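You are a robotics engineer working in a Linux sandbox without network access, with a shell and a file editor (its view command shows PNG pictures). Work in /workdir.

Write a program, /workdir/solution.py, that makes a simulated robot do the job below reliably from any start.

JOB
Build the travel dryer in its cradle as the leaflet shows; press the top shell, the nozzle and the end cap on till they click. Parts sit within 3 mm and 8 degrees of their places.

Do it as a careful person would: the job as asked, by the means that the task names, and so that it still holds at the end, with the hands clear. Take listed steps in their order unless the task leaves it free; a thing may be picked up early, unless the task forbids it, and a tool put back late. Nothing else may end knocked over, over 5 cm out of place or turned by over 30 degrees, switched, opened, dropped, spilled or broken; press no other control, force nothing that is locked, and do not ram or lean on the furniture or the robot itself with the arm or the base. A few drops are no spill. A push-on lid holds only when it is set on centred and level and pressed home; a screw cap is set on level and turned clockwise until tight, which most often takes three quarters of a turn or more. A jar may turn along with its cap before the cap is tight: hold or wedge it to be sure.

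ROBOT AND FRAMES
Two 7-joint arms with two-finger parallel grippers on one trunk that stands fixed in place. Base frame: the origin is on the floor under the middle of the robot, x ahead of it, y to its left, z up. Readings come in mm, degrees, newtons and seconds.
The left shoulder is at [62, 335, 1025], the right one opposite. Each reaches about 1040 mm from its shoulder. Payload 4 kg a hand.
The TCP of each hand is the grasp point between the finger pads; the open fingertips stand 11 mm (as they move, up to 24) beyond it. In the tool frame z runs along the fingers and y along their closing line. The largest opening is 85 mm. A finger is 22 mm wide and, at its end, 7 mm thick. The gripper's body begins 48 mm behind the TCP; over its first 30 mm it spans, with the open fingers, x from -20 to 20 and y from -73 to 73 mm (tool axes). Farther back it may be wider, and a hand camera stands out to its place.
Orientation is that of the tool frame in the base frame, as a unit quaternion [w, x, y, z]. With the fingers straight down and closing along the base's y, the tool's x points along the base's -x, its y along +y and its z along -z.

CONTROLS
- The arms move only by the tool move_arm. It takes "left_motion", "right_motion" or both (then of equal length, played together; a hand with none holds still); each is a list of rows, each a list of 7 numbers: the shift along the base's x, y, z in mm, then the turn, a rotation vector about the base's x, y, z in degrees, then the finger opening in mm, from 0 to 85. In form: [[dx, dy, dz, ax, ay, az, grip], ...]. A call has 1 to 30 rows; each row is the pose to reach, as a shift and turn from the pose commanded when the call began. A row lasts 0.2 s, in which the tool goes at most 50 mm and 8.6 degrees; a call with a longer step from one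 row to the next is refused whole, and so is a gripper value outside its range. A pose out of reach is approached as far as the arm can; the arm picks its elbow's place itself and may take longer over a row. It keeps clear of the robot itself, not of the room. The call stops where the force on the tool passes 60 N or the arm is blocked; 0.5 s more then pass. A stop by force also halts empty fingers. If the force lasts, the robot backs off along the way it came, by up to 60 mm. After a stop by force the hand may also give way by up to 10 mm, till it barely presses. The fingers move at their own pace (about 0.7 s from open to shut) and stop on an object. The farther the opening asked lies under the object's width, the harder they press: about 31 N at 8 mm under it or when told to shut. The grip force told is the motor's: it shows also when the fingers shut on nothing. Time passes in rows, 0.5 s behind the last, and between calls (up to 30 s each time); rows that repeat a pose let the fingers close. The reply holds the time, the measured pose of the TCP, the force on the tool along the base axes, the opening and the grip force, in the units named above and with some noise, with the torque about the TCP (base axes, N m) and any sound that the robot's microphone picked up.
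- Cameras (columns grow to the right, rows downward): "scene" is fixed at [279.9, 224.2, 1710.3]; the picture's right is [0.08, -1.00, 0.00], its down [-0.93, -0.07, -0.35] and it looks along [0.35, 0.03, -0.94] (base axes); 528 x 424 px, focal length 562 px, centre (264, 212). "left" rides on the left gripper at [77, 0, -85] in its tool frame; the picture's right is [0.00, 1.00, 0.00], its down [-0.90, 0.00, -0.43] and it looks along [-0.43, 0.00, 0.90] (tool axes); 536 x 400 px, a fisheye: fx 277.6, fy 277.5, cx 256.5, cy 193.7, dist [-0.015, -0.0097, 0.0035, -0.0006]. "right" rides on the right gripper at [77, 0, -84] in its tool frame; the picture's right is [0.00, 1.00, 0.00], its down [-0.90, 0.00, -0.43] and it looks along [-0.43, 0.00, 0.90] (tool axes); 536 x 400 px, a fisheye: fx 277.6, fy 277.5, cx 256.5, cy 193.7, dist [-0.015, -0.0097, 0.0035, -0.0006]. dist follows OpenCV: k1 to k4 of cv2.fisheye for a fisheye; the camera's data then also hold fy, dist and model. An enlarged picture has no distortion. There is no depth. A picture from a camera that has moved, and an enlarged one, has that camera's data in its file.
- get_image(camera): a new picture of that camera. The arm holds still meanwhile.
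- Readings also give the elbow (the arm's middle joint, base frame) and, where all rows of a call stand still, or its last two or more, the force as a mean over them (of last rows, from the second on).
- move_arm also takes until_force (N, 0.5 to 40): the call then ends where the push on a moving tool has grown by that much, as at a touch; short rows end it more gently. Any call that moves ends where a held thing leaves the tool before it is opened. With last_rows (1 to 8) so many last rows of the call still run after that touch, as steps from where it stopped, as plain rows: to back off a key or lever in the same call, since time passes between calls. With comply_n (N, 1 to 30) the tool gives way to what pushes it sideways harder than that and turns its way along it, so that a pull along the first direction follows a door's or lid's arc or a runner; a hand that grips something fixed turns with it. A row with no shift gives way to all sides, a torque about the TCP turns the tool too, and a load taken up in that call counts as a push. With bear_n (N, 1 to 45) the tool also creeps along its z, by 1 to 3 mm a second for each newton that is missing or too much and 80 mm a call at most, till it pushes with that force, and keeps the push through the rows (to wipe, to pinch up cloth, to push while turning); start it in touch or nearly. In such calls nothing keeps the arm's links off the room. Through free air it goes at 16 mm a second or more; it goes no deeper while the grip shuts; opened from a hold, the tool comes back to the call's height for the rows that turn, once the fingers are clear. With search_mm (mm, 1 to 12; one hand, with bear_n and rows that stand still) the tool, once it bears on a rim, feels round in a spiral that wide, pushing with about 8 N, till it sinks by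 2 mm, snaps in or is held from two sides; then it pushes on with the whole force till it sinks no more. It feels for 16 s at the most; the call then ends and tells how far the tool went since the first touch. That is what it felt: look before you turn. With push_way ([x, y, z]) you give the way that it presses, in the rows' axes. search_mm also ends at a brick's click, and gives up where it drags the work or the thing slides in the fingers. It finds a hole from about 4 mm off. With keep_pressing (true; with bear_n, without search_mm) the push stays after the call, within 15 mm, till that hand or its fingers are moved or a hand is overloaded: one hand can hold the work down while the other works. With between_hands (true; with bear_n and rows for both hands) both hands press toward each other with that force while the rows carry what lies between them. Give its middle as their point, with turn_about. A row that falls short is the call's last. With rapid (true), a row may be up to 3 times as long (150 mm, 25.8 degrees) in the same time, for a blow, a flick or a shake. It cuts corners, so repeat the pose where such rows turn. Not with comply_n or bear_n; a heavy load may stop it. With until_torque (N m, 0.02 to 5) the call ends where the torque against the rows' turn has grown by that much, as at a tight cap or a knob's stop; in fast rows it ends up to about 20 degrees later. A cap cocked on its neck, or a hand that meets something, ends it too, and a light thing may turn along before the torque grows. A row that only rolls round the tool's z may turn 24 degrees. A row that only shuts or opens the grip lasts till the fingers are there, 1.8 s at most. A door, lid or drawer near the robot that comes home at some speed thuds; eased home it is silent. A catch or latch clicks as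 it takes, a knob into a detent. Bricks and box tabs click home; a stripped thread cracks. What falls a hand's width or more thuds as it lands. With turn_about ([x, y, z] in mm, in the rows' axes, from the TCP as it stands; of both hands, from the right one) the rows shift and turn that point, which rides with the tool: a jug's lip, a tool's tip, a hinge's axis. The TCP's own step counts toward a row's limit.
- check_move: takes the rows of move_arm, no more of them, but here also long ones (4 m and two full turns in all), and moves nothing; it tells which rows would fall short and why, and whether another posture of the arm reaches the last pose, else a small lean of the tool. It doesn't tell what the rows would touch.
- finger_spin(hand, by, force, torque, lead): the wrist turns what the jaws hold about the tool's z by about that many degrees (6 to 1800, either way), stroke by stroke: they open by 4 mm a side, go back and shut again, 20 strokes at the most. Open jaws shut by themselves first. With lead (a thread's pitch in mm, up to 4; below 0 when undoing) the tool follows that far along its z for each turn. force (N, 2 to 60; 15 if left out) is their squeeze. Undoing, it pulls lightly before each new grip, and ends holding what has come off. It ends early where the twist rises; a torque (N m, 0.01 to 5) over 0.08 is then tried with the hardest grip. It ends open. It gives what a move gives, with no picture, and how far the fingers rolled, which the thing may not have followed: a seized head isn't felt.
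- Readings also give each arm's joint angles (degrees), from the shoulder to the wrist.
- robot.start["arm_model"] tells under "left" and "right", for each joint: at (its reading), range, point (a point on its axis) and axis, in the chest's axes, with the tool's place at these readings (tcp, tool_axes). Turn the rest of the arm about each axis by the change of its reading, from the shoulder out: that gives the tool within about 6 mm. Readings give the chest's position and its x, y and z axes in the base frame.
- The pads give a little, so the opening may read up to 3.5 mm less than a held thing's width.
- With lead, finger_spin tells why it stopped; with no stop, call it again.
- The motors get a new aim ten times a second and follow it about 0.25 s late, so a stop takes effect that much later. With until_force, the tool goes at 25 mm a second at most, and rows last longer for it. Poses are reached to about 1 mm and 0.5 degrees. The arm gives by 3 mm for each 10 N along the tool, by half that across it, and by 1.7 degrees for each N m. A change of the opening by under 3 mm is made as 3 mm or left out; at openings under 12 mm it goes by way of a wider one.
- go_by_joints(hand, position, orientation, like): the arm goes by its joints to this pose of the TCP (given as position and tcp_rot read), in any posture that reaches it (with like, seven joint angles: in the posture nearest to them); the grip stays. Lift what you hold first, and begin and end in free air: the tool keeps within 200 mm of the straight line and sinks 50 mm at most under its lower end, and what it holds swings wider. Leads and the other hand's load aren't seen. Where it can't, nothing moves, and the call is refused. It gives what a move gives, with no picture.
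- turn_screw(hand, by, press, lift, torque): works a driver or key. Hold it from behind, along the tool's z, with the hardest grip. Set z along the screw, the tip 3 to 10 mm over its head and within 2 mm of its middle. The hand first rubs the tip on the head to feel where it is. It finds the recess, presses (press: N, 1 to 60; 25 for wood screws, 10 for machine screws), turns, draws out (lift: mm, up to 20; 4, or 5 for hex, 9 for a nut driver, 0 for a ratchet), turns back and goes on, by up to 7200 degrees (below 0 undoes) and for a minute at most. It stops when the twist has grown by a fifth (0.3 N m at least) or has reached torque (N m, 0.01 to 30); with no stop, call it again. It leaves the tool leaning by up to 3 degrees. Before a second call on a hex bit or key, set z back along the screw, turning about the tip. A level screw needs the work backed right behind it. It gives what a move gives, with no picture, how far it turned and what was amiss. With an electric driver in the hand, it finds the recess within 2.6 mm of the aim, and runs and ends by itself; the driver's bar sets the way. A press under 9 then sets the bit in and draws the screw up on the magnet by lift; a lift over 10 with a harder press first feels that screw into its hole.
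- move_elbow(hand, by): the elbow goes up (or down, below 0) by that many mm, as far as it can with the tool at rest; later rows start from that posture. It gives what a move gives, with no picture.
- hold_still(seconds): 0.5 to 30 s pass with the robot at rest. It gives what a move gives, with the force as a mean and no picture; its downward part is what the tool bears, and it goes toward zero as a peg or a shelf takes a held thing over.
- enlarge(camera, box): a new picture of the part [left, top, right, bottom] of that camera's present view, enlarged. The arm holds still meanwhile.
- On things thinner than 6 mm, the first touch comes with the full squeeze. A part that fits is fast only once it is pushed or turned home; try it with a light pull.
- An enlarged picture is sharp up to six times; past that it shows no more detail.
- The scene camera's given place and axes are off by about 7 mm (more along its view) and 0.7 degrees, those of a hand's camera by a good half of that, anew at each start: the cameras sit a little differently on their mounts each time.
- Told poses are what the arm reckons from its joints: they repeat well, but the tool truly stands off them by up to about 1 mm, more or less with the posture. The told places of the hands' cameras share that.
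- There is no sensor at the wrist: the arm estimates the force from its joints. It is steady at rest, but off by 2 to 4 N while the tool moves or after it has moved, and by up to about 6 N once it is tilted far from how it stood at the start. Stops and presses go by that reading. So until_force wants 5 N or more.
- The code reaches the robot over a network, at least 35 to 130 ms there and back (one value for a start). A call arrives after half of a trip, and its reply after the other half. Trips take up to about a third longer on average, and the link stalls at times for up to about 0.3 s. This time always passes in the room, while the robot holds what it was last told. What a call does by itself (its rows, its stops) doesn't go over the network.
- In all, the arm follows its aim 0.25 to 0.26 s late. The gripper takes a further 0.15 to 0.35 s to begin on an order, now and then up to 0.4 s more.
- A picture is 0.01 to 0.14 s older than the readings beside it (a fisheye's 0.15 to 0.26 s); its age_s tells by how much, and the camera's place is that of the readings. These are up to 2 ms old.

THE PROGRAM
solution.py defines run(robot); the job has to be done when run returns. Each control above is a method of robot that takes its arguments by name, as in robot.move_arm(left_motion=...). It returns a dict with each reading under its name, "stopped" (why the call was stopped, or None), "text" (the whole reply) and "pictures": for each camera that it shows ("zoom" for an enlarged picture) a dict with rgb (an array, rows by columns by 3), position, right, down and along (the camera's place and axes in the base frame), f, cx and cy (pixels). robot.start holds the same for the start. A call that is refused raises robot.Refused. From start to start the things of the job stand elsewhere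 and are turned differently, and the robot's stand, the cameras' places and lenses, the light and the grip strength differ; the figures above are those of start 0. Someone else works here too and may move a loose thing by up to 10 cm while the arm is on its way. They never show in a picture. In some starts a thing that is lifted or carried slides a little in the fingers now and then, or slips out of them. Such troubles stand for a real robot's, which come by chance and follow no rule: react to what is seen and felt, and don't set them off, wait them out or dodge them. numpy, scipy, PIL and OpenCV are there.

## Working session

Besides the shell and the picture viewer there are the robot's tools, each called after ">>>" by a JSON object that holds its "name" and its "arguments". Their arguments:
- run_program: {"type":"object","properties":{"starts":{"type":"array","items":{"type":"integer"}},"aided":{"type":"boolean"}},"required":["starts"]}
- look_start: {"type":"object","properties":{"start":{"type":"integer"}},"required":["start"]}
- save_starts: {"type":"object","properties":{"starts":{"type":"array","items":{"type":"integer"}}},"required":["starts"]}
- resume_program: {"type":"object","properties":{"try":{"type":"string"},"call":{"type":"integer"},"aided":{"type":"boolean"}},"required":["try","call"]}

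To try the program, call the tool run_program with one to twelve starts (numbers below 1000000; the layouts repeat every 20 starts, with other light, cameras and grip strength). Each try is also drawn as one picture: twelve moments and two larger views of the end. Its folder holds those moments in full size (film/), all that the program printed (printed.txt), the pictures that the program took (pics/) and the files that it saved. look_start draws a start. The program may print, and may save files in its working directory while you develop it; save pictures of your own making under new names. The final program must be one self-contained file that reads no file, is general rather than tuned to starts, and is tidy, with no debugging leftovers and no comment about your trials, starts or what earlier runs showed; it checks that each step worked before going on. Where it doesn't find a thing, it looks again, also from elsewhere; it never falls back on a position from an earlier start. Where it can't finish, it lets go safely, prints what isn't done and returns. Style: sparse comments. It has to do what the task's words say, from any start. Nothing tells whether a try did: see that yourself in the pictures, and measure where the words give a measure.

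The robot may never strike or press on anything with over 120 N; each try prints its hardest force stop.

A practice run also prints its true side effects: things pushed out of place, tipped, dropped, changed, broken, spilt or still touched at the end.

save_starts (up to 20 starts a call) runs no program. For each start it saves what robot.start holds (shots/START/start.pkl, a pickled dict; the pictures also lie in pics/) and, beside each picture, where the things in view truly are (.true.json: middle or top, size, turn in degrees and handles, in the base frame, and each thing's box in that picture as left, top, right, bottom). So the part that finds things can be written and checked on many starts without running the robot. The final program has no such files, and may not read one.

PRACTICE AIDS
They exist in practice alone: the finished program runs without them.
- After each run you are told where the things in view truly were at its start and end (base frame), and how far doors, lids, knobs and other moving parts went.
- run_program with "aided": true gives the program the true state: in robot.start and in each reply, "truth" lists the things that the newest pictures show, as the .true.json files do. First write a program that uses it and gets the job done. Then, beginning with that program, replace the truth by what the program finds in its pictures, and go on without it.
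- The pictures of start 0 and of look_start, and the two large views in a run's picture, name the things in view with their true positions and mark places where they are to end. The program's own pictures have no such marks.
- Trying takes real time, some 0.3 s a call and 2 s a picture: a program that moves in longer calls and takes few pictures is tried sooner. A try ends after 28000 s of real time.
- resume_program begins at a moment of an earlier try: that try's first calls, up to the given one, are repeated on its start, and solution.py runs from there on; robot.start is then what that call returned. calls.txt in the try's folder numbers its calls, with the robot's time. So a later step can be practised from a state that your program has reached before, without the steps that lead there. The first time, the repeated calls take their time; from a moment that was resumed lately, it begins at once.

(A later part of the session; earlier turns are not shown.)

```bash
cd /workdir && cat src/b_vision.py
```

```text
# ---------------------------------------------------------------- vision

# Mean and spread of log brightness, log red/green and log blue/green, all against the mat's colour.
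STUFFS = {
    'mat': ((-0.05, 0.0, 0.0), (0.5, 0.025, 0.025)),
    'wood': ((0.1, 0.28, -0.27), (0.4, 0.05, 0.06)),
    'red': ((-0.6, 0.85, 0.03), (0.45, 0.3, 0.08)),
    'blue': ((-0.4, -0.27, 0.3), (0.45, 0.12, 0.09)),
    'yellow': ((-0.15, 0.27, -0.8), (0.4, 0.07, 0.22)),
    'black': ((-1.1, 0.09, -0.04), (0.45, 0.04, 0.03)),
    'white': ((0.3, 0.11, -0.06), (0.4, 0.03, 0.025)),
    'cream': ((0.1, 0.135, -0.115), (0.45, 0.03, 0.03)),
    'silver': ((-0.25, 0.085, -0.035), (0.3, 0.03, 0.025)),
    'coil': ((-0.7, 0.18, -0.18), (0.45, 0.04, 0.045)),
}
TINTS = {'red': (1.0, -0.7, -0.3), 'blue': (-0.9, -0.1, 1.0), 'yellow': (0.4, 0.6, -1.0)}

# Points on edges: place, direction, the way out across the edge, how far to trust it, the material if it is an outline.
Edges = namedtuple('Edges', 'place along across trust stuff')


@dataclass
class Lens:
    """What is learnt about the hand camera: its place against the told one, and the mat's colour in it."""
    mount: np.ndarray
    mat: np.ndarray = field(default_factory=lambda: np.full(3, 120.0))


class View:
    """An enlarged picture of the hand camera."""

    def __init__(self, picture, tcp, opening, lens):
        self.rgb = cv2.GaussianBlur(picture['rgb'].astype(np.float32), (0, 0), 0.7)
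        self.tone = np.sqrt(self.rgb)
        self.f, self.centre = picture['f'], np.array([picture['cx'], picture['cy']]) - 0.5
        self.told = pose(tcp[:3, 3], np.stack([picture[k] for k in ('right', 'down', 'along')], 1))
        self.tcp, self.opening, self.lens, self.slants = tcp, opening, lens, {}
        self.hand = [Solid(corners(*box), edged=False) for box in gripper(opening)[:1] + gripper(opening)[3:]]

    @property
    def camera(self):
        return self.told @ self.lens.mount

    @cached_property
    def colours(self):
        r, g, b = cv2.split(np.log(cv2.GaussianBlur(self.rgb, (0, 0), 1.0) / self.lens.mat.astype(np.float32) + 0.08))
        return cv2.merge([(r + g + b) / 3, r - g, b - g])

    @cached_property
    def stuff(self):
        """For each material, how well each pixel's colour fits it against the best-fitting one (0 to 1)."""
        odds = {name: (1 + (((self.colours - np.float32(mean)) / np.float32(spread)) ** 2).sum(2) / 5) ** -4
                for name, (mean, spread) in STUFFS.items()}
        best = np.maximum(np.max(list(odds.values()), 0), 1e-3)
        maps = {name: (value / best) ** 0.7 for name, value in odds.items()}
        for name in 'cream', 'silver':
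            maps[name] = np.maximum(maps[name], 0.7 * maps['white'])
        light = np.log(self.blur(self.rgb.mean(2), 0.4) / self.lens.mat.mean() + 0.15).astype(np.float32)
        rough = np.clip(self.blur(abs(light - self.blur(light, 1.5)), 2) / 0.05 - 0.5, 0, 1)
        return maps | {'holes': maps['black'] * rough, 'hollow': maps['black'] * (1 - rough)}

    @cached_property
    def grain(self):
        """Pixels per mm on the table in the middle of the picture."""
        return self.f / norm(self.on_plane(np.array(self.rgb.shape[1::-1]) / 2, TABLE + 10) - self.camera[:3, 3])

    def blur(self, image, mm):
        return cv2.GaussianBlur(image, (0, 0), mm * self.grain)

    def slant(self, mm):
        """The direction of the picture's edges, as cosine and sine of the doubled angle, fading where they are faint."""
        if mm not in self.slants:
            tone = self.blur(self.tone, 0.4)
            gx, gy = (cv2.Sobel(tone, cv2.CV_32F, *d) * max(1, 0.5 * self.grain) / 8 for d in ((1, 0), (0, 1)))
            xx, yy, xy = (self.blur(g.sum(2), mm) for g in (gx * gx, gy * gy, gx * gy))
            self.slants[mm] = cv2.merge([xx - yy, 2 * xy]) / (xx + yy + 0.02)[..., None]
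        return self.slants[mm]

    def project(self, points):
        local = at(inv(self.camera), points)
        return self.f * local[..., :2] / np.maximum(local[..., 2:], 1) + self.centre

    def inside(self, pixels, margin=2):
        return ((pixels > margin) & (pixels < np.array(self.rgb.shape[1::-1]) - 1 - margin)).all(-1)

    def on_plane(self, pixels, height):
        C = self.camera
        rays = ((np.asarray(pixels, float) - self.centre) / self.f) @ C[:3, :2].T + C[:3, 2]
        return C[:3, 3] + rays * ((height - C[2, 3]) / np.minimum(rays[..., 2], -0.05))[..., None]

    def sample(self, image, points):
        pixels = self.project(points).astype(np.float32)
        return cv2.remap(image, pixels, None, cv2.INTER_LINEAR, borderMode=cv2.BORDER_REPLICATE)

    def hidden(self, points, things):
        hidden = np.zeros(len(points), bool)
        for solids, T in things:
            eye, local = at(inv(T), self.camera[:3, 3]), at(inv(T), points)
            for solid in solids:
                hidden |= solid.hides(eye, local)
        return hidden

    def edges(self, shape, T, others):
        """The shape's edge points in sight. Unless others is None, the hand and these things may hide some."""
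        found, eye = [], at(inv(T), self.camera[:3, 3])
        for solid in shape:
            p, along, n1, n2 = solid.edges.transpose(1, 0, 2)
            sight = unit(eye - p)
            front1, front2 = dot(n1, sight), dot(n2, sight)
            outline = front1 * front2 < 0
            keep = (outline | ((front1 > 0) & (front2 > 0) & (dot(n1, n2) < 0.8))) & (abs(dot(along, sight)) < 0.95)
            grazed = (np.maximum(front1, front2) < 0.35) & (solid.stuff == 'red')
            trust = np.where(outline & ~grazed, 1, 0.2)
            p, along, n1, n2, sight, outline, trust = (a[keep] for a in (p, along, n1, n2, sight, outline, trust))
            across = unit(np.cross(along, sight))
            across *= np.sign(dot(across, n1 + n2) + 1e-9)[:, None]
            bulge = np.where(outline[:, None], across, unit(n1 + n2))
            p = p + solid.blunt * (bulge - (n1 + n2) / (1 + dot(n1, n2))[:, None])
            keep = np.ones(len(p), bool)
            for other in shape:
                if other is not solid:
                    keep &= ~other.hides(eye, p)
            found.append([a[keep] for a in (at(T, p), along @ T[:3, :3].T, across @ T[:3, :3].T, trust,
                                            np.where(outline, solid.stuff, ''))])
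        found = Edges(*map(np.concatenate, zip(*found)))
        pixels, outline = self.project(found.place), found.stuff != ''
        apart = cKDTree(pixels[outline]).query(pixels)[0] * norm(found.place - self.camera[:3, 3]) / self.f
        keep = self.inside(pixels, 4) & (outline | (apart > 2.5))
        if others is not None:
            keep &= ~self.hidden(found.place, [(self.hand, self.tcp), *others])
        return Edges(*(a[keep] for a in found))

    def spots(self, shape, T, others=()):
        """For each solid in sight, its material and the points that should show it."""
        found = []
        for solid in shape:
            points = at(T, solid.spots)
            rest = [other for other in shape if other is not solid]
            points = points[~self.hidden(points, [(rest, T), *others])]
            grazed = solid.stuff in ('holes', 'hollow') and abs(unit(self.camera[:3, 3] - T[:3, 3]) @ T[:3, 1]) < 0.6
            if len(points) > 3 and not grazed:
                found.append((solid.stuff, points))
        return found

    def nearest_edges(self, edges, reach):
        """How far out from each edge point the picture's edge lies, how clear it is (0 to 1), and a pixel's size."""
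        p, along, across, _, stuffs = edges
        pixel = np.median(norm(p - self.camera[:3, 3])) / self.f
        step = max(reach / 7, 0.6 * pixel)
        s = np.arange(-20, 21) * step
        lines = p[:, None] + s[:, None] * across[:, None]
        profile = sum(self.sample(self.tone, lines + k * max(0.5, pixel) * along[:, None]) for k in (-1, 0, 1)) / 3
        width = max(1.0, 1.2 * pixel / step)
        fall = -gaussian_filter1d(profile, width, axis=1, order=1, mode='nearest') * width
        slope, gate = norm(fall), np.ones(fall.shape[:2])
        side = max(0.8, 2.5 * pixel, step) * across[:, None]
        for name in set(stuffs) - {''}:
            rows = stuffs == name
            within, without = (self.sample(self.stuff[name], lines[rows] + k * side[rows]) for k in (-1, 1))
            gate[rows] = 0.2 + np.clip(within - without, 0, 1)
            if name in TINTS:
                gate[rows] *= 0.15 + np.clip(2 * unit(fall[rows]) @ TINTS[name], 0, 1)
        peak = slope * gate * (slope == maximum_filter1d(slope, 3, axis=1))
        best = np.clip((peak * np.exp(-0.5 * (s / max(reach, 1.5 * pixel)) ** 2)).argmax(1), 1, 39)
        a, b, c = (slope[np.arange(len(p)), best + k] for k in (-1, 0, 1))
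        offset = s[best] + step * np.clip(0.5 * (a - c) / np.minimum(a - 2 * b + c, -1e-6), -1, 1)
        return offset, b ** 2 / (b ** 2 + 0.12 ** 2), pixel


def fit(shape, T, views, freedom, reach=3.0, others=(), axes=np.eye(3)):
    """Moves a shape onto its edges in the views. freedom: how far it may shift along and turn about the axes.
    Returns the pose and the share of its edges that were met."""
    prior = np.maximum(freedom, 1e-3) ** -2.0
    total, share = np.zeros(6), 0.0
    for scale in np.r_[np.geomspace(reach, min(reach, 0.4), 6), 0.3, 0.3]:
        rows = []
        for view in views:
            edges = p, _, across, trust, _ = view.edges(shape, T, others)
            if len(p) >= 5:
                offset, clear, pixel = view.nearest_edges(edges, scale)
                weight = clear * trust * min(1, 50 / len(p)) / max(0.2, 0.5 * pixel, 0.3 * scale) ** 2
                met = clear * np.exp(-0.5 * (offset / max(0.5, pixel)) ** 2)
                rows.append(np.column_stack([across @ axes, np.radians(np.cross(p - T[:3, 3], across)) @ axes,
                                             offset, weight, met, trust]))
        if not rows:
            return T, 0.0
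        rows = np.vstack(rows)
        A, (offset, weight, met, trust) = rows[:, :6], rows[:, 6:].T
        share, change = np.average(met, weights=trust), np.zeros(6)
        for _ in range(4):
            robust = weight / (1 + ((offset - A @ change) / scale) ** 2)
            change = np.linalg.solve(A.T @ (A * robust[:, None]) + np.diag(prior), A.T @ (offset * robust) - prior * total)
        total += change
        T = pose(T[:3, 3] + axes @ change[:3], rot(axes @ change[3:6]) @ T[:3, :3])
    return T, share


def calibrate(view):
    """Corrects the camera's mount so that the finger pads are seen where they are. Returns the share of edges met."""
    pads, freedom, axes = pad_faces(view.opening), [8, 8, 8, 0.5, 0.5, 0.5], view.camera[:3, :3]
    starts = [pose(axes @ shift) @ view.tcp for shift in corners((-4, 0, 4), (-4, 4), (-7, 0, 7))]
    seen, _ = max((fit(pads, T, [view], freedom, 3, None, axes) for T in starts), key=lambda found: found[1])
    seen, share = fit(pads, seen, [view], freedom, 1, None, axes)
    view.lens.mount = inv(view.told) @ view.tcp @ inv(seen) @ view.camera
    return share


def likeness(view, shape, T, others=(), shifts=np.zeros((1, 2))):
    """How well the colours in the picture suit the shape, for each shift of it in pixels."""
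    means = []
    for stuff, points in view.spots(shape, T, others):
        pixels = view.project(points)
        pixels = pixels[view.inside(pixels)]
        if len(pixels):
            where = (shifts[:, None] + pixels).astype(np.float32)
            means.append(0.1 + 0.9 * cv2.remap(view.stuff[stuff], where, None, cv2.INTER_LINEAR).mean(1))
    return np.exp(np.log(means).mean(0)) if means else np.zeros(len(shifts))


def patches(view, part):
    """Where the picture, at a quarter of its size, has a patch of the part's colour and size."""
    small = cv2.resize(view.stuff[part.shape[0].stuff], None, fx=0.25, fy=0.25, interpolation=cv2.INTER_AREA)
    return view.blur(small, part.size / 18) - 0.8 * view.blur(small, part.size / 9)


def peaks(values, least):
    found = np.nonzero((values == maximum_filter(values, 5)) & (values > least))
    return np.transpose(found)[np.argsort(-values[found])]


def blobs(view, part, height):
    """Places at this height where the picture has such a patch, the plainest first."""
    return view.on_plane(4 * peaks(patches(view, part), 0.06)[:, ::-1] + 1.5, height)


def lumps(views, part, place, within):
    """Places at any height, round this one, where all the pictures have such a patch."""
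    steps, heights = np.arange(-within, within, 4), np.arange(4, 90, 4)
    grid = (corners(steps, steps, heights) + [*place[:2], TABLE]).reshape(len(steps), len(steps), -1, 3)
    pixels = [(view.project(grid.reshape(len(steps), -1, 3)).astype(np.float32) - 1.5) / 4 for view in views]
    values = np.min([cv2.remap(patches(view, part), p, None, cv2.INTER_LINEAR) for view, p in zip(views, pixels)], 0)
    return [grid[tuple(index)] for index in peaks(values.reshape(grid.shape[:3]), 0.04)]


def guesses(views, part, poses, offsets):
    """Shifts each pose by the offset that suits the pictures best. Returns them, the best first."""
    found = []
    for T in poses:
        score = np.ones(len(offsets))
        for view in views:
            edges = view.edges(part.shape, T, None)
            if len(edges.place) < 10:
                break
            place, along = (a[::len(a) // 100 + 1] for a in edges[:2])
            pixels, shifts = view.project(place), view.project(T[:3, 3] + offsets) - view.project(T[:3, 3])
            dx, dy = unit(view.project(place + along) - pixels).T
            where = (shifts[:, None] + pixels).astype(np.float32)
            met = cv2.remap(view.slant(2.4 if part.big else 1), where, None, cv2.INTER_LINEAR)
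            met = np.maximum(met[..., 0] * (dy * dy - dx * dx) - met[..., 1] * 2 * dx * dy, 0).mean(1)
            score *= (0.1 + met) * likeness(view, part.shape, T, (), shifts)
        else:
            found.append((score.max(), pose(offsets[score.argmax()]) @ T))
    return [T for _, T in sorted(found, key=lambda guess: -guess[0])]


RACKS = [Solid(corners((0, 2000), (-2000, 2000), (TABLE - 5, TABLE + 8.5)), edged=False)], np.eye(4)


def rate(view, part, T, others, share):
    """How well the picture bears out the part at T (0 to 1), and how much of it the picture shows."""
    seen = len(view.edges(part.shape, T, others).place) / max(len(view.edges(part.shape, T, None).place), 1)
    whole = view.inside(view.project(at(T, part.points))).mean()
    return share * likeness(view, part.shape, T, [(view.hand, view.tcp), *others])[0], seen * whole ** 2


def settle(view, part, T, others, reach=2.0):
    """Fits a part that rests about at T. Returns its pose, how well that fits, and how much of it shows."""
    freedom, axes = [5, 5, 0, 0, 0, 8], np.eye(3)
    if part.big:
        freedom = [8, 8, 4, 4, 4, 5] if part is TOP else [8, 8, 0, 0, 0, 5]
        T, _ = fit(part.shape, T, [view], freedom, 3 * reach, others)
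    elif part.racked and abs(T[2, 1]) < 0.5:
        others, axes = [*others, RACKS], rot(Z * yaw_of(T))
        freedom = [5, 5, 0.2, 1, 10 if part is NOZZLE else 0, 8]
    T, share = fit(part.shape, T, [view], freedom, reach, others, axes)
    return T, *rate(view, part, T, others, share)


Sighting = namedtuple('Sighting', 'sure part pose')


def confirm(views, part, T, others):
    """Tries a pose on all the views that would show it."""
    fits = []
    for view in views:
        if view.inside(view.project(T[:3, 3])):
            U, good, shown = settle(view, part, T, others)
            near = np.exp(-(max(0, norm(U[:3, 3] - T[:3, 3]) - 3) / 3) ** 2)
            fits.append((good * near, shown * view.grain / max(v.grain for v in views), U))
    if not fits:
        return Sighting(0.0, part, T)
    sure = sum(good * weight for good, weight, _ in fits) / max(sum(weight for _, weight, _ in fits), 0.45)
    return Sighting(sure * usual(part, T), part, max(fits, key=lambda f: f[0] * f[1])[2])


def sightings(views, part, allowed, others, downs, expected=()):
    """Where the part may rest, as expected or on one of these sides; the surest first."""
    found = [confirm(views, part, T, others) for T in expected]
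    steps = 3.0 * np.arange(-12, 13) if part.big else 1.2 * np.arange(-8, 9)
    for view, down in itertools.product(views, downs):
        middle = part.resting(down, 0, O)
        places = [p for p in blobs(view, part, at(middle, part.middle)[2]) if allowed(p) and not view.hidden(p[None], others)]
        yaws = np.arange(0, 360 / part.spin(down), 7.5 if part.big else 15)
        poses = [part.resting(down, yaw, place) for place in places[:2 if part.big else 6] for yaw in yaws]
        for T in distinct(part, guesses([view], part, poses, corners(steps, steps, [0])), 4):
            T, good, _ = settle(view, part, T, others)
            if good > 0.3 and allowed(T[:3, 3]) and not any(part.same(T, s.pose, 3, 8) for s in found):
                found.append(confirm(views, part, T, others))
    return sorted(found, key=lambda s: -s.sure)


def pinpoint(views, part, T, others, reach=2.0):
    """Fits a part that is free to lie in any way."""
    for scale in 1 + reach * (1 + part.big), 1.0:
        T, _ = fit(part.shape, T, views, [4, 4, 4, 8, 8, 8], scale, others)
    good, shown = np.transpose([rate(view, part, T, others, fit(part.shape, T, [view], np.zeros(6), 0.4, others)[1])
                                for view in views])
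    return Sighting(good @ shown / max(shown.sum(), 0.35 * len(views)), part, T)


def tumbled(views, part, place, within, others):
    """Where the part may have come to lie, in any way and on or against anything."""
    steps = 4.0 * np.arange(-8, 9) if part.big else 2.0 * np.arange(-4, 5)
    offsets, found = corners(steps, steps, steps[abs(steps) < 13]), []
    seeds = [seed for seed in lumps(views, part, place, within) if part.big or clearance(seed[None], others) > -2]
    for seed in seeds[:3]:
        poses = [pose(seed - R @ part.middle, R) for R in part.attitudes]
        found += [pinpoint(views, part, T, others) for T in distinct(part, guesses(views, part, poses, offsets), 8)]
        if found and max(seen.sure for seen in found) > 0.6:
            break
    return [seen for seen in found if supported(part, seen.pose, others)]


def supported(part, T, others):
    """Whether the part could lie so: neither in the air nor sunk into something."""
    cloud = at(T, part.cloud)
    height, room = cloud[:, 2].min() - TABLE, clearance(cloud, others)
    return height > -3 and (part.big or room > -7) and (height < 12 or room < 4)


def usual(part, T):
    """Less than 1 for a pose in which the part isn't laid out."""
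    R = part.nearest(T, np.eye(4))
    return 1.0 if (np.trace(R[:3, :3]) > 2.8 if part.racked else part.upright(T)) else 0.88


def distinct(part, poses, count):
    kept = []
    for T in poses:
        if len(kept) < count and not any(part.same(T, U, 0.2 * part.size, 20) for U in kept):
            kept.append(T)
    return kept


def overlap(a, b):
    """Whether two sightings claim the same room."""
    spots = at(inv(b.pose) @ a.pose, np.vstack([solid.spots for solid in a.part.shape]))
    return np.mean(np.min([solid.distance(spots) for solid in b.part.shape], 0) < 0) > 0.15


def agreed(found, least=0.35):
    """Gives each part its surest sighting that no surer one contradicts."""
    kept = []
    for s in sorted(found, key=lambda s: -s.sure):
        if s.sure > least and not any(k.part is s.part or overlap(k, s) or overlap(s, k) for k in kept):
            kept.append(s)
    return kept
```

```bash
cd /workdir && cat src/c_arm.py src/d_plan.py
```

```text
# ---------------------------------------------------------------- the arm

SHOULDER = np.array([62.0, 335.0, 1025.0])
DOWN = np.diag([1.0, -1.0, -1.0])


class Mishap(Exception):
    """A step didn't go as planned."""


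def outward(T):
    x, y, _ = T[:3, 3] - SHOULDER
    return np.degrees(np.arctan2(y, x))


def stance(T, near=None):
    """A hand pose as its place, the camera's heading and a lean. Paths are straight lines in these numbers."""
    lean = swing(-Z, T[:3, 2])
    x, y, _ = rot(-lean) @ T[:3, 0]
    near = outward(T) if near is None else near
    return np.r_[T[:3, 3], near + wrap(np.degrees(np.arctan2(y, x)) - near), lean]


def hand_pose(numbers):
    return pose(numbers[:3], rot(numbers[4:]) @ rot(Z * numbers[3]) @ DOWN)


def between(a, b, mm, degrees):
    d = b - a
    count = int(np.ceil(max(1, norm(d[:3]) / mm, (abs(d[3]) + norm(d[4:])) / degrees)))
    return [hand_pose(a + d * k / count) for k in range(1, count + 1)]


def in_reach(T):
    return norm(at(T, -309.5 * Z) - SHOULDER) < 727 and abs(stance(T)[3] - outward(T)) < 167


def shifted(T, by):
    return pose(by) @ T


def backed(T, mm):
    return T @ pose(-mm * Z)


def lifted(T, height):
    return shifted(T, Z * max(0, height - T[2, 3]))


class Arm:
    """The left arm with its gripper and camera."""

    def __init__(self, robot):
        self.robot, self.grip, self.sounds = robot, 85.0, []
        self.read(robot.start)
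        self.fisheye = picture = robot.start['pictures']['left']
        camera = pose(picture['position'], np.stack([picture[k] for k in ('right', 'down', 'along')], 1))
        self.eye = inv(self.tcp) @ camera
        self.lens = Lens(pose(self.eye[:3, :3].T @ self.eye[:3, 3]))

    def read(self, reply):
        self.tcp = pose(reply['left_position'], Rotation.from_quat(np.roll(reply['left_tcp_rot'], -1)).as_matrix())
        self.stance = stance(self.tcp, outward(self.tcp) - reply['left_joint angles'][6])
        self.opening = min(85.0, reply['left_grip_width'])
        self.force = np.array(reply['left_wrist_force'])

    def call(self, control, **arguments):
        reply = getattr(self.robot, control)(**arguments)
        self.sounds += re.findall('snap|pop', reply['text'].partition('heard')[2])
        return reply

    @property
    def clicks(self):
        """How many parts have clicked home and not popped out again."""
        return self.sounds.count('snap') - self.sounds.count('pop')

    def play(self, rows, **options):
        """Plays rows of a shift and a turn. Returns why they were stopped, if they were."""
        reply = self.call('move_arm', left_motion=[[*map(float, row), float(self.grip)] for row in rows], **options)
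        self.read(reply)
        trace(self, rows, options, reply) #D
        if 'left the tool' in (reply['stopped'] or ''):
            raise Mishap('it slipped from the fingers')
        return reply['stopped']

    def rows(self, poses):
        return [[*(T - self.tcp)[:3, 3], *rotvec(T @ inv(self.tcp))] for T in poses]

    def go(self, T, step=45, within=3):
        for _ in range(5):
            poses = between(self.stance, stance(T), step, 8)
            stopped = self.play(self.rows(poses[:20] + [poses[:20][-1]]))
            if stopped:
                break
            if len(poses) <= 20 and norm(self.tcp[:3, 3] - T[:3, 3]) < within:
                return
        raise Mishap(f'the hand fell short ({stopped or "out of reach"})')

    def go_exactly(self, T):
        for _ in range(3):
            self.go(T, 20)
            if norm(self.tcp[:2, 3] - T[:2, 3]) < 0.3:
                break

    def touch(self, T, force=6):
        """Goes toward T till something is in the way. Returns how far it is short of it."""
        self.play(self.rows(between(self.stance, stance(T), 5, 2)), until_force=force)
        return max(0, (self.tcp - T)[2, 3])

    def travel(self, T, height=TABLE + 125, step=45):
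        """Goes to T by way of this height of the TCP."""
        for U in lifted(self.tcp, height), lifted(T, height), T:
            if norm(U[:3, 3] - self.tcp[:3, 3]) > 3 or norm(rotvec(U @ inv(self.tcp))) > 2:
                self.go(U, step)

        self.grip = np.clip(opening, 0, 85)
        self.play([np.zeros(6)] * 3)

    def can_follow(self, poses):
        stances = [self.stance] + [stance(T) for T in poses]
        path = [T for a, b in zip(stances, stances[1:]) for T in between(a, b, 150, 60)]
        try:
            text = self.call('check_move', left_motion=[[*map(float, row), 85] for row in self.rows(path)])['text']
        except self.robot.Refused:
            return all(map(in_reach, poses))
        if 'every row is in reach' not in text: print('   check:', text[:300]) #D
        return 'every row is in reach' in text

    def view(self, place, radius):
        """An enlarged picture of what lies within this radius of a place."""
        sight, f = at(inv(self.tcp @ self.eye), place), self.fisheye['f']
        middle = unit(sight[:2]) * f * np.arctan2(norm(sight[:2]), sight[2]) + [self.fisheye['cx'], self.fisheye['cy']]
        half = np.clip(f * np.arctan(radius / norm(sight)), 45, 180)
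        middle = np.clip(middle, half, np.array(self.fisheye['rgb'].shape[1::-1]) - half)
        reply = self.call('enlarge', camera='left', box=[int(v) for v in np.r_[middle - half, middle + half]])
        keep(self, reply) #D
        return View(reply['pictures']['zoom'], self.tcp, self.opening, self.lens)

    def look(self, place, distance, radius, heading=0):
        """Points the fingers at a place from above, leaning as far as the reach needs, and takes a view."""
        out = unit((place - SHOULDER) * [1, 1, 0])
        for lean in range(0, 50, 4):
            T = backed(hand_pose(np.r_[place, heading, lean * np.cross(out, Z)]), distance)
            if in_reach(shifted(T, 6 * out)):
                break
        self.grip = 85
        self.travel(T, max(TABLE + 125, min(T[2, 3], self.tcp[2, 3])))
        return self.view(place, radius)

    def park_other(self):
        shift = np.array([380, -420, 1080]) - self.robot.start['right_position']
        self.read(self.call('move_arm', right_motion=[[*map(float, shift * k / 16), 0, 0, 0, 85] for k in range(1, 17)]))


# ---------------------------------------------------------------- planning

PLAY = 8            # how much wider than a part the fingers come down round it
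STANDOFF = 65       # how far short of a grasp the hand stops for a last look

# The hand's pose in the part's frame, and the width between its pads.
Grasp = namedtuple('Grasp', 'hand width')
# The part's pose at the start and the end; it has no end if it is to be seated.
Plan = namedtuple('Plan', 'grasp start end')


@cache
def hand_points(opening):
    points = []
    for box in gripper(opening):
        spacing = 5 + max(0, -max(box[2])) / 5
        grid = corners(*(np.linspace(a, b, int(abs(b - a) / spacing) + 2) for a, b in box))
        points.append(grid[(grid[:, :, None] == np.array(box)).any((1, 2))])
    return np.vstack(points)


def grasp(line, way, width, middle, depth, side=0):
    x = np.cross(line, way)
    return Grasp(pose(middle + way * (depth - fingertip(width)) + side * x, np.column_stack([x, line, way])), width)


def strain(T, held, things):
    """How awkward it is for the hand to come to this grasp of a part at T; infinite if it can't."""
    hand = T @ held.hand
    if hand[2, 2] > -0.45 or not all(map(in_reach, (hand, backed(hand, STANDOFF), shifted(hand, 60 * Z)))):
        return np.inf
    points = hand_points(min(85, round(held.width) + PLAY))
    if at(hand, points)[:, 2].min() < TABLE + 0.5:
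        return np.inf
    room = min(clearance(at(backed(hand, back), points), things, 4) for back in (0, 20, 45))
    numbers = stance(hand)
    return np.inf if room < 0.3 else 4 - room + norm(numbers[4:]) / 10 + abs(numbers[3] - outward(hand)) / 200


@cache
def seating_grasps(part):
    line, width, middle = part.jaws[0]
    return [grasp(sign * line, rot(line * pitch) @ -Z, width, middle, part.depth - abs(pitch) / 6)
            for sign in (1, -1) for pitch in (0, 6, -6)]


def seating_plans(part, T, seat, things):
    """Grasps in which the part can go from T straight to its seat, each with its cost."""
    found = []
    for held in seating_grasps(part):
        hand = seat @ held.hand
        # An end piece is held with the camera on its far side, from where the shell is seen too.
        if part in (NOZZLE, CAP) and held.hand[1, 0] * part.seat[1] < 0 or not in_reach(shifted(hand, 45 * Z)):
            continue
        for R in part.alike:
            start = T @ pose(R=R)
            if start[2, 2] > 0.75 and (cost := strain(start, held, [*things, (part.shape, T)])) < np.inf:
                found.append((cost + norm(stance(hand)[4:]) / 10, Plan(held, start, None)))
    return found


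def once(vectors):
    return list({tuple(v.round(2) + 0.0): v for v in vectors}.values())


@cache
def all_grips(part):
    """Every closing line and way in, with the width, the middle and the rank of that way to hold it."""
    grips = {}
    for rank, (line, width, middle) in enumerate(part.jaws):
        first = unit(np.cross(line, Y if abs(line[1]) < 0.9 else X))
        for R, sign in itertools.product(part.alike, (1, -1)):
            grips.setdefault(tuple((sign * R @ line).round(2) + 0.0), [
                (sign * R @ line, R @ rot(line * angle) @ first, width, R @ middle, min(rank, 2)) for angle in np.arange(0, 360, 7.5)])
    return sum(grips.values(), [])


def lying(part, down, home):
    """A pose of the part on this side; a round one stands in its rack."""
    if not part.racked:
        return part.resting(down, 0, O)
    return pose(home[:3, 3], rot(Z * yaw_of(home)) @ rot(Y * np.degrees(np.arctan2(down[0], -down[2]))))


def turnings(part, T, home):
    """Grasps in which the part can be put down on some side, those that help the most first."""
    proper = np.array([R @ -Z for R in part.alike])
    downs = [R @ -Z for R in rolls(15)] if part.racked else once(R @ d for R in part.alike for d in part.downs)
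    sides = [(down, lying(part, down, home), np.degrees(np.arccos(min(1, (proper @ down).max())))) for down in downs]
    offsets = np.array([(6, 0), (6, 5), (6, -5), *itertools.product((3, 0.7, -1.5), (0, 7, -7)), (0.7, 10), (0.7, -10)])
    cover = np.minimum(offsets[:, 0], 11 - abs(offsets[:, 1]))
    found = []
    for line, way, width, middle, rank in all_grips(part):
        if T[2, :3] @ way > -0.45:
            continue
        across = np.cross(line, way)
        tips = middle + offsets @ [way, across]

        def over_table(U):
            return at(U, tips)[:, 2] - 11 * abs(U[2, :3] @ across) - (width / 2 + 7) * abs(U[2, :3] @ line) - TABLE

        for down, end, amiss in sides:
            if way @ down < 0.45 or abs(line @ down) > 0.51:
                continue
            lean = 2 + T[2, :3] @ way - way @ down + abs(line @ down) + abs(T[2, :3] @ line)
            for k in np.nonzero(np.minimum(over_table(T), over_table(end)) > 0.8)[0]:
                cost = amiss / 5 + 4 * lean + rank / 2 - min(cover[k], 5) / 2 + abs(offsets[k, 1]) / 20
                found.append((cost, (line, way, width, middle, *offsets[k]), down, amiss))
    for _, grip, down, amiss in sorted(found, key=lambda entry: entry[0]):
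        yield grasp(*grip), down, amiss


def moving_plans(part, T, seat, things, spots, home):
    """Ways to put the part down where and how it is better to get at."""
    for held, down, amiss in turnings(part, T, home):
        cost = strain(T, held, [*things, (part.shape, T)])
        if cost == np.inf:
            continue
        ends = [lying(part, down, home)] if part.racked else [
            part.resting(down, yaw, spot) for spot in spots for yaw in range(0, 360, 30)]
        ends.sort(key=lambda end: norm(end[:2, 3] - T[:2, 3]) + norm(rotvec(end @ inv(T))) / 2)
        for end in ends:
            if (clearance(at(end, part.cloud), things) > 2 and strain(end, held, things) < 8 + 9 * part.racked
                    and (amiss > 1 or any(plan[0] < 1.5 + 9 * part.racked for plan in seating_plans(part, end, seat, things)))):
                yield Plan(held, T, end)
                break


def drag_plans(part, T, things):
    """Hand poses with the closed fingertips on the part, each with a shift that draws it to where it has more room."""
    cloud, middle = at(T, part.cloud), at(T, part.middle)

    def gain(shift):
        return clearance(cloud + shift, things, 30) - max(0, norm((middle + shift - SHOULDER)[:2]) - 660) / 3

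    ways, room = [rot(Z * angle) @ X for angle in range(0, 360, 20)], min(0, clearance(cloud, things)) - 1
    ways = [way for way in ways if all(clearance(cloud + mm * way, things) > room for mm in (8, 16, 24, 32, 40))]
    for way in sorted(ways, key=lambda way: -gain(40 * way)):
        ahead = ((cloud - middle) @ way).max()
        for lean, share, heading in itertools.product((0, 20, 40), (0, 0.6), (0, 45, -45, 90, -90, 135, -135)):
            line = middle + share * ahead * way + np.outer(np.arange(-30, 60, 0.5), Z)
            inside = np.min([solid.distance(at(inv(T), line)) for solid in part.shape], 0) < 2
            if not inside.any():
                continue
            hand = backed(hand_pose(np.r_[line[inside][-1] - 2 * Z, heading, lean * np.cross(Z, way)]), fingertip(0))
            path = [backed(hand, 40), backed(hand, 15), hand, shifted(hand, 20 * way), shifted(hand, 40 * way)]
            if all(in_reach(U) and clearance(at(U, hand_points(0)), things) > 1 for U in path):
                yield hand, 40 * way
                break


def carrying_height(start, end, points, things):
    """The lowest height of the TCP at which these points of the tool frame pass clear from start to end."""
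    lowest = max(start[2, 3] + 15, end[2, 3])
    for height in lowest + np.arange(0, 150, 8):
        a, b = stance(lifted(start, height)), stance(lifted(end, height))
        clouds = (at(T, points) for T in [hand_pose(a), *between(a, b, 15, 8)])
        if all(cloud[:, 2].min() > TABLE + 14 and clearance(cloud, things, 7) >= 7 for cloud in clouds):
            return height
    return lowest + 80
```

```bash
cd /workdir && sed -n 1,300p src/e_job.py
```

```text
# ---------------------------------------------------------------- the bench

class Bench:
    """What is known of the things on the table, and the looks that keep it up to date."""

    def __init__(self, arm):
        self.arm, self.shell, self.poses, self.homes, self.leads, self.views = arm, None, {}, {}, [], []

    def seat(self, part):
        return self.shell @ pose(part.seat)

    def things(self, *but, hollow=False):
        fixed = [] if BOTTOM in but else [(TROUGH if hollow else BOTTOM.shape, self.shell), (CRADLE, self.shell)]
        return fixed + [(part.shape, T) for part, T in self.poses.items() if part not in but]

    def obstacles(self, *but):
        return self.things(*but, hollow=True) + [(SURROUNDINGS, self.shell)]

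    def on_table(self, place):
        x, y, _ = at(inv(self.shell), place)
        return -230 < x < 130 and -460 < y < 300

    def seated(self, part, mm=3.0, degrees=8.0):
        return part in self.poses and part.same(self.poses[part], self.seat(part), mm, degrees)

    def laid_out(self, part):
        """Whether it rests upright on the table or in its rack, where its pose is known best."""
        T = self.poses[part]
        return part.upright(T) and abs(at(T, part.points)[:, 2].min() - TABLE - part.raised / 2) < 1.5 + part.raised

    def remember(self, part, T):
        self.poses[part] = T
        if part.racked and self.laid_out(part) and (part not in self.homes or part.same(T, self.homes[part], 5, 10)):
            self.homes[part] = level = part.resting(-Z, yaw_of(T), O)
            level[:2, 3] = T[:2, 3]
            if part.same(T, level, 2, 4):
                self.poses[part] = level

    def find_shell(self):
        for y in 300, 420, 180, 60:
            view = self.arm.look(np.array([680, y, TABLE]), 220, 250)
            colours = view.sample(view.rgb, corners(range(560, 820, 8), range(y - 200, y + 200, 8), [TABLE])[None])[0]
            bluish = colours[colours[:, 2] > 0.95 * colours[:, 0]]
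            if len(bluish) < 100:
                continue
            self.arm.lens.mat = np.median(bluish, 0)
            if calibrate(view) < 0.6:
                continue
            for seen in sightings([view], BOTTOM, lambda place: 560 < place[0] < 840, [], BOTTOM.downs)[:2]:
                close = self.arm.look(at(seen.pose, [-45, 0, 0]), 125, 115)
                sure, _, self.shell = confirm([close], BOTTOM, seen.pose, [])
                note('shell', seen.sure, sure, self.shell) #D
                if sure > 0.5:
                    self.views = [view]
                    return
        raise LookupError('the bottom shell is not to be seen in its cradle')

    def refit_shell(self, view, *more):
        """Follows the shell, which has a little play in its cradle; seated parts go with it."""
        T, share = fit(BOTTOM.shape, self.shell, [view], [1.5, 1.5, 0, 0, 0, 0.7], 2, [*self.things(BOTTOM), *more])
        note('refit', share, T) #D
        if share > 0.4:
            T = pose((T + self.shell)[:3, 3] / 2, rot(Z * (yaw_of(T) + yaw_of(self.shell)) / 2))
            self.poses |= {part: T @ inv(self.shell) @ U for part, U in self.poses.items() if self.seated(part)}
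            self.shell = T

    def survey(self, heading=0, thorough=False):
        """Looks over the table for all the parts that aren't seated."""
        places = [(-100, 180), (-100, -230)] + [(-40, -60), (-20, 150)] * thorough
        self.views = self.views[:not thorough] + [
            self.arm.look(at(self.shell, [x, y, TABLE - self.shell[2, 3]]), 220, 175, heading) for x, y in places]
        loose = [part for part in (TOP, SCREEN, CAPACITOR, HEATER, NOZZLE, MOTOR, BUTTON, CAP, INLET, SWITCH, GRILLE)
                 if not self.seated(part)]
        others, self.leads = self.things(*loose), []
        for part in loose:
            found = sightings(self.views, part, self.on_table, others, part.downs[:None if thorough else 1])
            others += [(part.shape, seen.pose) for seen in found[:1] if seen.sure > 0.7]
            self.leads += found
            self.poses.pop(part, None)
        for seen in agreed(self.leads):
            self.remember(seen.part, seen.pose)
            note(seen.part, 'survey', seen.sure, seen.pose) #D

    def glance(self, part):
        """Updates the pose of a part that the hand hovers over, if it is still about where it was."""
        T = self.poses[part]
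        place = at(T, part.middle)
        view = self.arm.view(place, 25 + 0.55 * part.size)
        found = sightings([view], part, lambda p: norm(p[:2] - place[:2]) < 15 + 0.3 * part.size, self.things(part),
                          part.downs[:1] if self.laid_out(part) else [], [T])
        sure, U = max(((seen.sure * (1.25 if part.same(seen.pose, T, 7, 12) else 1), seen.pose) for seen in found),
                      key=lambda seen: seen[0])
        note(part, 'glance', [s.sure for s in found[:3]], U) #D
        if sure > 0.53:
            self.remember(part, U)
        return sure > 0.53

    def examine(self, part, place, within=25):
        """Looks closely from two sides for the part, in whatever way it lies. Returns the surest sighting."""
        place, within = np.array([*place[:2], TABLE + 30]), within + 0.4 * part.size
        views = [self.arm.look(place, 90 + within / 2, 15 + 1.1 * within, heading) for heading in (-65, 65)]
        found = sightings(views, part, lambda p: norm(p[:2] - place[:2]) < within, self.things(part), part.downs)[:2]
        # A pose that needs no support but the table is preferred to one that fits about as well.
        free = [pinpoint(views, part, seen.pose, self.things(part)) for seen in found]
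        if max((seen.sure for seen in found + free), default=0) < 0.65:
            free += tumbled(views, part, place, within, self.things(part, hollow=True))
        found += [Sighting(0.87 * sure, part, T) for sure, _, T in free if supported(part, T, self.things(part, hollow=True))]
        if part in self.poses and norm((self.seat(part)[:3, 3] - place)[:2]) < within:
            found.append(pinpoint(views, part, self.seat(part), self.things(part, *INNARDS * part.big)))
        found.sort(key=lambda seen: -seen.sure)
        note(part, 'examine', place, [s.sure for s in found[:4]], found[0].pose if found else None, truth_of(part)) #D
        return found[0] if found else Sighting(0.0, part, None)

    def likely_places(self, part, near):
        """Places to examine for a lost part, each with how far round it to look."""
        view = self.arm.look(np.array([*near[:2], TABLE]), 190, 170)
        leads = sightings([view], part, self.on_table, self.things(part), part.downs)
        note(part, 'leads', [s.sure for s in leads[:4]], [s.pose[:2, 3] for s in leads[:4]], truth_of(part)) #D
        yield from ((at(seen.pose, part.middle), 25) for seen in leads[:2] if seen.sure > 0.45)
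        if norm((near - self.shell[:3, 3])[:2]) < 200:
            yield at(self.shell, [-40, 0, 0]), 95
        yield from ((at(seen.pose, part.middle), 25) for seen in leads[:3] if seen.sure > 0.3)
        for heading in 0, 75, -75:
            self.survey(heading, True)
            self.poses.pop(part, None)
            leads = [seen for seen in self.leads if seen.part is part]
            note(part, 'leads', [s.sure for s in leads[:4]], [s.pose[:2, 3] for s in leads[:4]]) #D
            yield from ((at(seen.pose, part.middle), 25) for seen in leads[:3] if seen.sure > 0.3)
            yield at(self.shell, [-40, heading / 2, 0]), 95

    def search(self, part, near):
        """Finds a part that isn't where it was thought to be."""
        self.poses.pop(part, None)
        tried, found = [], []
        for place, within in self.likely_places(part, near):
            if any(norm((place - other)[:2]) < 15 for other in tried):
                continue
            tried.append(place)
            seen = self.examine(part, place, within)
            if within > 25 and seen.sure > 0.25:
                seen = self.examine(part, at(seen.pose, part.middle))
            found.append(seen)
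            best = max(found, key=lambda seen: seen.sure)
            if best.sure > max(0.38, 0.57 - 0.03 * len(found)):
                self.remember(part, best.pose)
                return
        raise LookupError(f'the {part.name} is nowhere to be seen')

    def locate(self, part):
        """Measures the part's pose from two sides, or searches for it if it is gone."""
        place = at(self.poses[part], part.middle)
        seen = self.examine(part, place)
        if seen.sure > (0.35 if seen.sure and part.same(seen.pose, self.poses[part], 5, 12) else 0.5):
            self.remember(part, seen.pose)
        else:
            self.search(part, place)

    def sits(self, part, view):
        """Whether the part sits in its place; if this view leaves a doubt, it is looked at from two sides."""
        seat, others = self.seat(part), self.things(part, *INNARDS * part.big)
        T, share = fit(part.shape, seat, [view], [1.5, 1.5, 0.3 + 2 * part.big, 2, 2, 2], 2, others)
        good, _ = rate(view, part, T, others, share)
        note(part, 'sits', good, (inv(seat) @ T)[:3, 3], rotvec(inv(seat) @ T), truth_of(part)) #D
        self.poses[part] = T
        if good < 0.4 or not self.seated(part, 2.5 + 3 * part.big, 6):
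            self.poses[part] = seat
            self.locate(part)
        if self.seated(part, 3.5 + 4 * part.big):
            self.poses[part] = seat
        return self.seated(part)

    def spots(self, part):
        """Free places on the mat, well within reach, the nearest to the part first."""
        places = at(self.shell, corners(range(-170, 60, 15), range(-240, 230, 15), [TABLE - self.shell[2, 3]]))
        places = places[norm((places - SHOULDER)[:, :2]) < 690]
        ring = np.array([R @ X * r for R in map(rot, np.outer(range(0, 360, 30), Z)) for r in (0.3, 0.6)]) * part.size
        points = places[:, None] + ring
        mat = np.max([view.sample(view.stuff['mat'], points) * view.inside(view.project(points)) for view in self.views], 0)
        free = places[part.big | ((mat > 0.5).mean(1) > 0.95)]
        free = [p for p in free if clearance(np.vstack([p + ring + z * Z for z in (10, 35)]), self.things(part)) > 8]
        return sorted(free, key=lambda p: norm(p - self.poses[part][:3, 3]))[:40:2]


# ---------------------------------------------------------------- the job

# Offsets at which a part is offered to its place, till it goes in.
TRIES = [(0, 0), (-1, 0), (0, 1.2), (0, -1.2), (1, 0), (-1.2, 1.2), (-1.2, -1.2), (1.2, 1.2), (1.2, -1.2),
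         (-2.2, 0), (0, 2.4), (0, -2.4), (2.2, 0)]
ROCKING = np.r_[-0.7:-4.3:-0.7, -3.5:2.9:0.7, 2.1:-2.2:-0.7] + 0.01
CLICKING = [TOP, NOZZLE, CAP]


class Job:
    def __init__(self, robot):
        self.arm = Arm(robot)
        self.bench = Bench(self.arm)
        self.done, self.doubtful, self.rechecks, self.taken_from, self.last_seen = [], False, 0, None, {}

    def plan(self, part):
        """How to take the part: to its seat if that can be done, else to a better place or side."""
        bench, arm = self.bench, self.arm
        T, seat, things = bench.poses[part], bench.seat(part), bench.obstacles(part)
        direct = seating_plans(part, T, seat, things) if bench.laid_out(part) else []
        direct.sort(key=lambda found: found[0] + abs(stance(found[1].start @ found[1].grasp.hand)[3] - arm.stance[3]) / 300)

        def candidates():
            yield from (plan for _, plan in direct[:4])
            if not part.racked or part in bench.homes:
                yield from itertools.islice(moving_plans(part, T, seat, things, bench.spots(part), bench.homes.get(part)), 8)

        for plan in candidates():
            take, put = (U @ plan.grasp.hand for U in (plan.start, seat if plan.end is None else plan.end))
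            if arm.can_follow([backed(take, STANDOFF), take, shifted(take, 50 * Z), shifted(put, 40 * Z), put]):
                note(part, 'take', stance(take), 'put', stance(put), plan.grasp.width, plan.end is None) #D
                return plan
        return None

    def approach(self, part):
        """Brings the open hand over the part, and sees that it is still there. Returns the plan, if there is one."""
        bench, arm = self.bench, self.arm
        located = part not in bench.poses
        if located:
            bench.search(part, self.last_seen.get(part, bench.shell[:3, 3]))
        plan = self.plan(part)
        for _ in range(3):
            if plan is not None:
                arm.grip = min(85, plan.grasp.width + PLAY)
                arm.travel(backed(plan.start @ plan.grasp.hand, STANDOFF))
            if plan is None or (located and not bench.laid_out(part)) or not bench.glance(part):
                if located:
                    break
                bench.locate(part)
                located = True
            plan = self.plan(part)
            if plan is not None:
                left = inv(arm.tcp) @ backed(plan.start @ plan.grasp.hand, STANDOFF)
                if norm(left[:3, 3]) < 25 and norm(rotvec(left)) < 25:
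                    break
        return plan

    def drag(self, part):
        """Draws a part that can't be gripped where it lies into the open."""
        bench, arm = self.bench, self.arm
        for hand, shift in itertools.islice(drag_plans(part, bench.poses[part], bench.obstacles(part)), 6):
            if arm.can_follow([backed(hand, 40), hand, shifted(hand, shift)]):
                note(part, 'drag', stance(hand), shift) #D
                arm.grip = 0
                arm.travel(backed(hand, 40))
                arm.touch(shifted(hand, -3 * Z))
                arm.play([np.r_[shift * k / 12, O] for k in range(13)], bear_n=6, push_way=[0, 0, -1])
                arm.go(backed(shifted(hand, shift + 8 * Z), 40), 20)
                bench.poses[part] = shifted(bench.poses[part], shift)
                return bench.locate(part)
        raise Mishap('the hand has no way to take it')

    def take(self, part, plan):
        """Grips the part. Returns its pose in the tool frame."""
        bench, arm, width, hand = self.bench, self.arm, plan.grasp.width, plan.start @ plan.grasp.hand
        arm.grip = min(85, width + PLAY)
        if norm((arm.tcp - backed(hand, STANDOFF))[:3, 3]) > 25:
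            arm.travel(backed(hand, STANDOFF))
        arm.go_exactly(backed(hand, 35))
        if arm.touch(hand, 7) > 3:
            raise Mishap('the fingers met something on their way down')
        arm.set_grip(width - 9)
        note(part, 'grip', arm.opening, (inv(hand) @ arm.tcp)[:3, 3]) #D
        held, share = inv(plan.grasp.hand), 1.0
        held[[0, 2], 3] = (inv(arm.tcp) @ plan.start)[[0, 2], 3]
        if plan.end is None:
            view = arm.view(at(plan.start, part.middle), 20 + 0.55 * part.size)
            T, share = fit(part.shape, arm.tcp @ held, [view], [1, 0.5, 0, 0, 0.3, 0], 1.5,
                           bench.things(part) + [RACKS] * part.racked, arm.tcp[:3, :3])
            note(part, 'in hand', share, (inv(arm.tcp) @ T - held)[:3, 3]) #D
            held[0, 3] += np.clip((inv(arm.tcp) @ T - held)[0, 3], -1.5, 1.5) / 2
        if abs(arm.opening - width) > 2.5 or share < 0.45:
            arm.set_grip(max(width, arm.opening) + PLAY)
            raise Mishap('it is not between the fingers as it should be')
        self.taken_from = part, plan.start, arm.tcp
        del bench.poses[part]
        return held

    def carry(self, part, held, T):
        arm, hand = self.arm, T @ inv(held)
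        points = np.vstack([hand_points(round(arm.opening)), at(held, part.cloud)])
        arm.travel(hand, carrying_height(arm.tcp, hand, points, self.bench.obstacles()), 30)

    def let_go(self):
        arm = self.arm
        arm.set_grip(max(15, arm.opening + 7))
        self.taken_from = None
        arm.go(backed(arm.tcp, 50), 25)

    def lower(self, hand, enough, offsets=TRIES):
        """Feels for the offset at which the hand sinks to its aim. Returns how far it stays short of that."""
        arm, tries = self.arm, []
        for offset in offsets:
            aim = shifted(hand, [*offset, -0.5])
            arm.go_exactly(shifted(aim, Z * (max(tries)[0] + 4 if tries else 15)))
```

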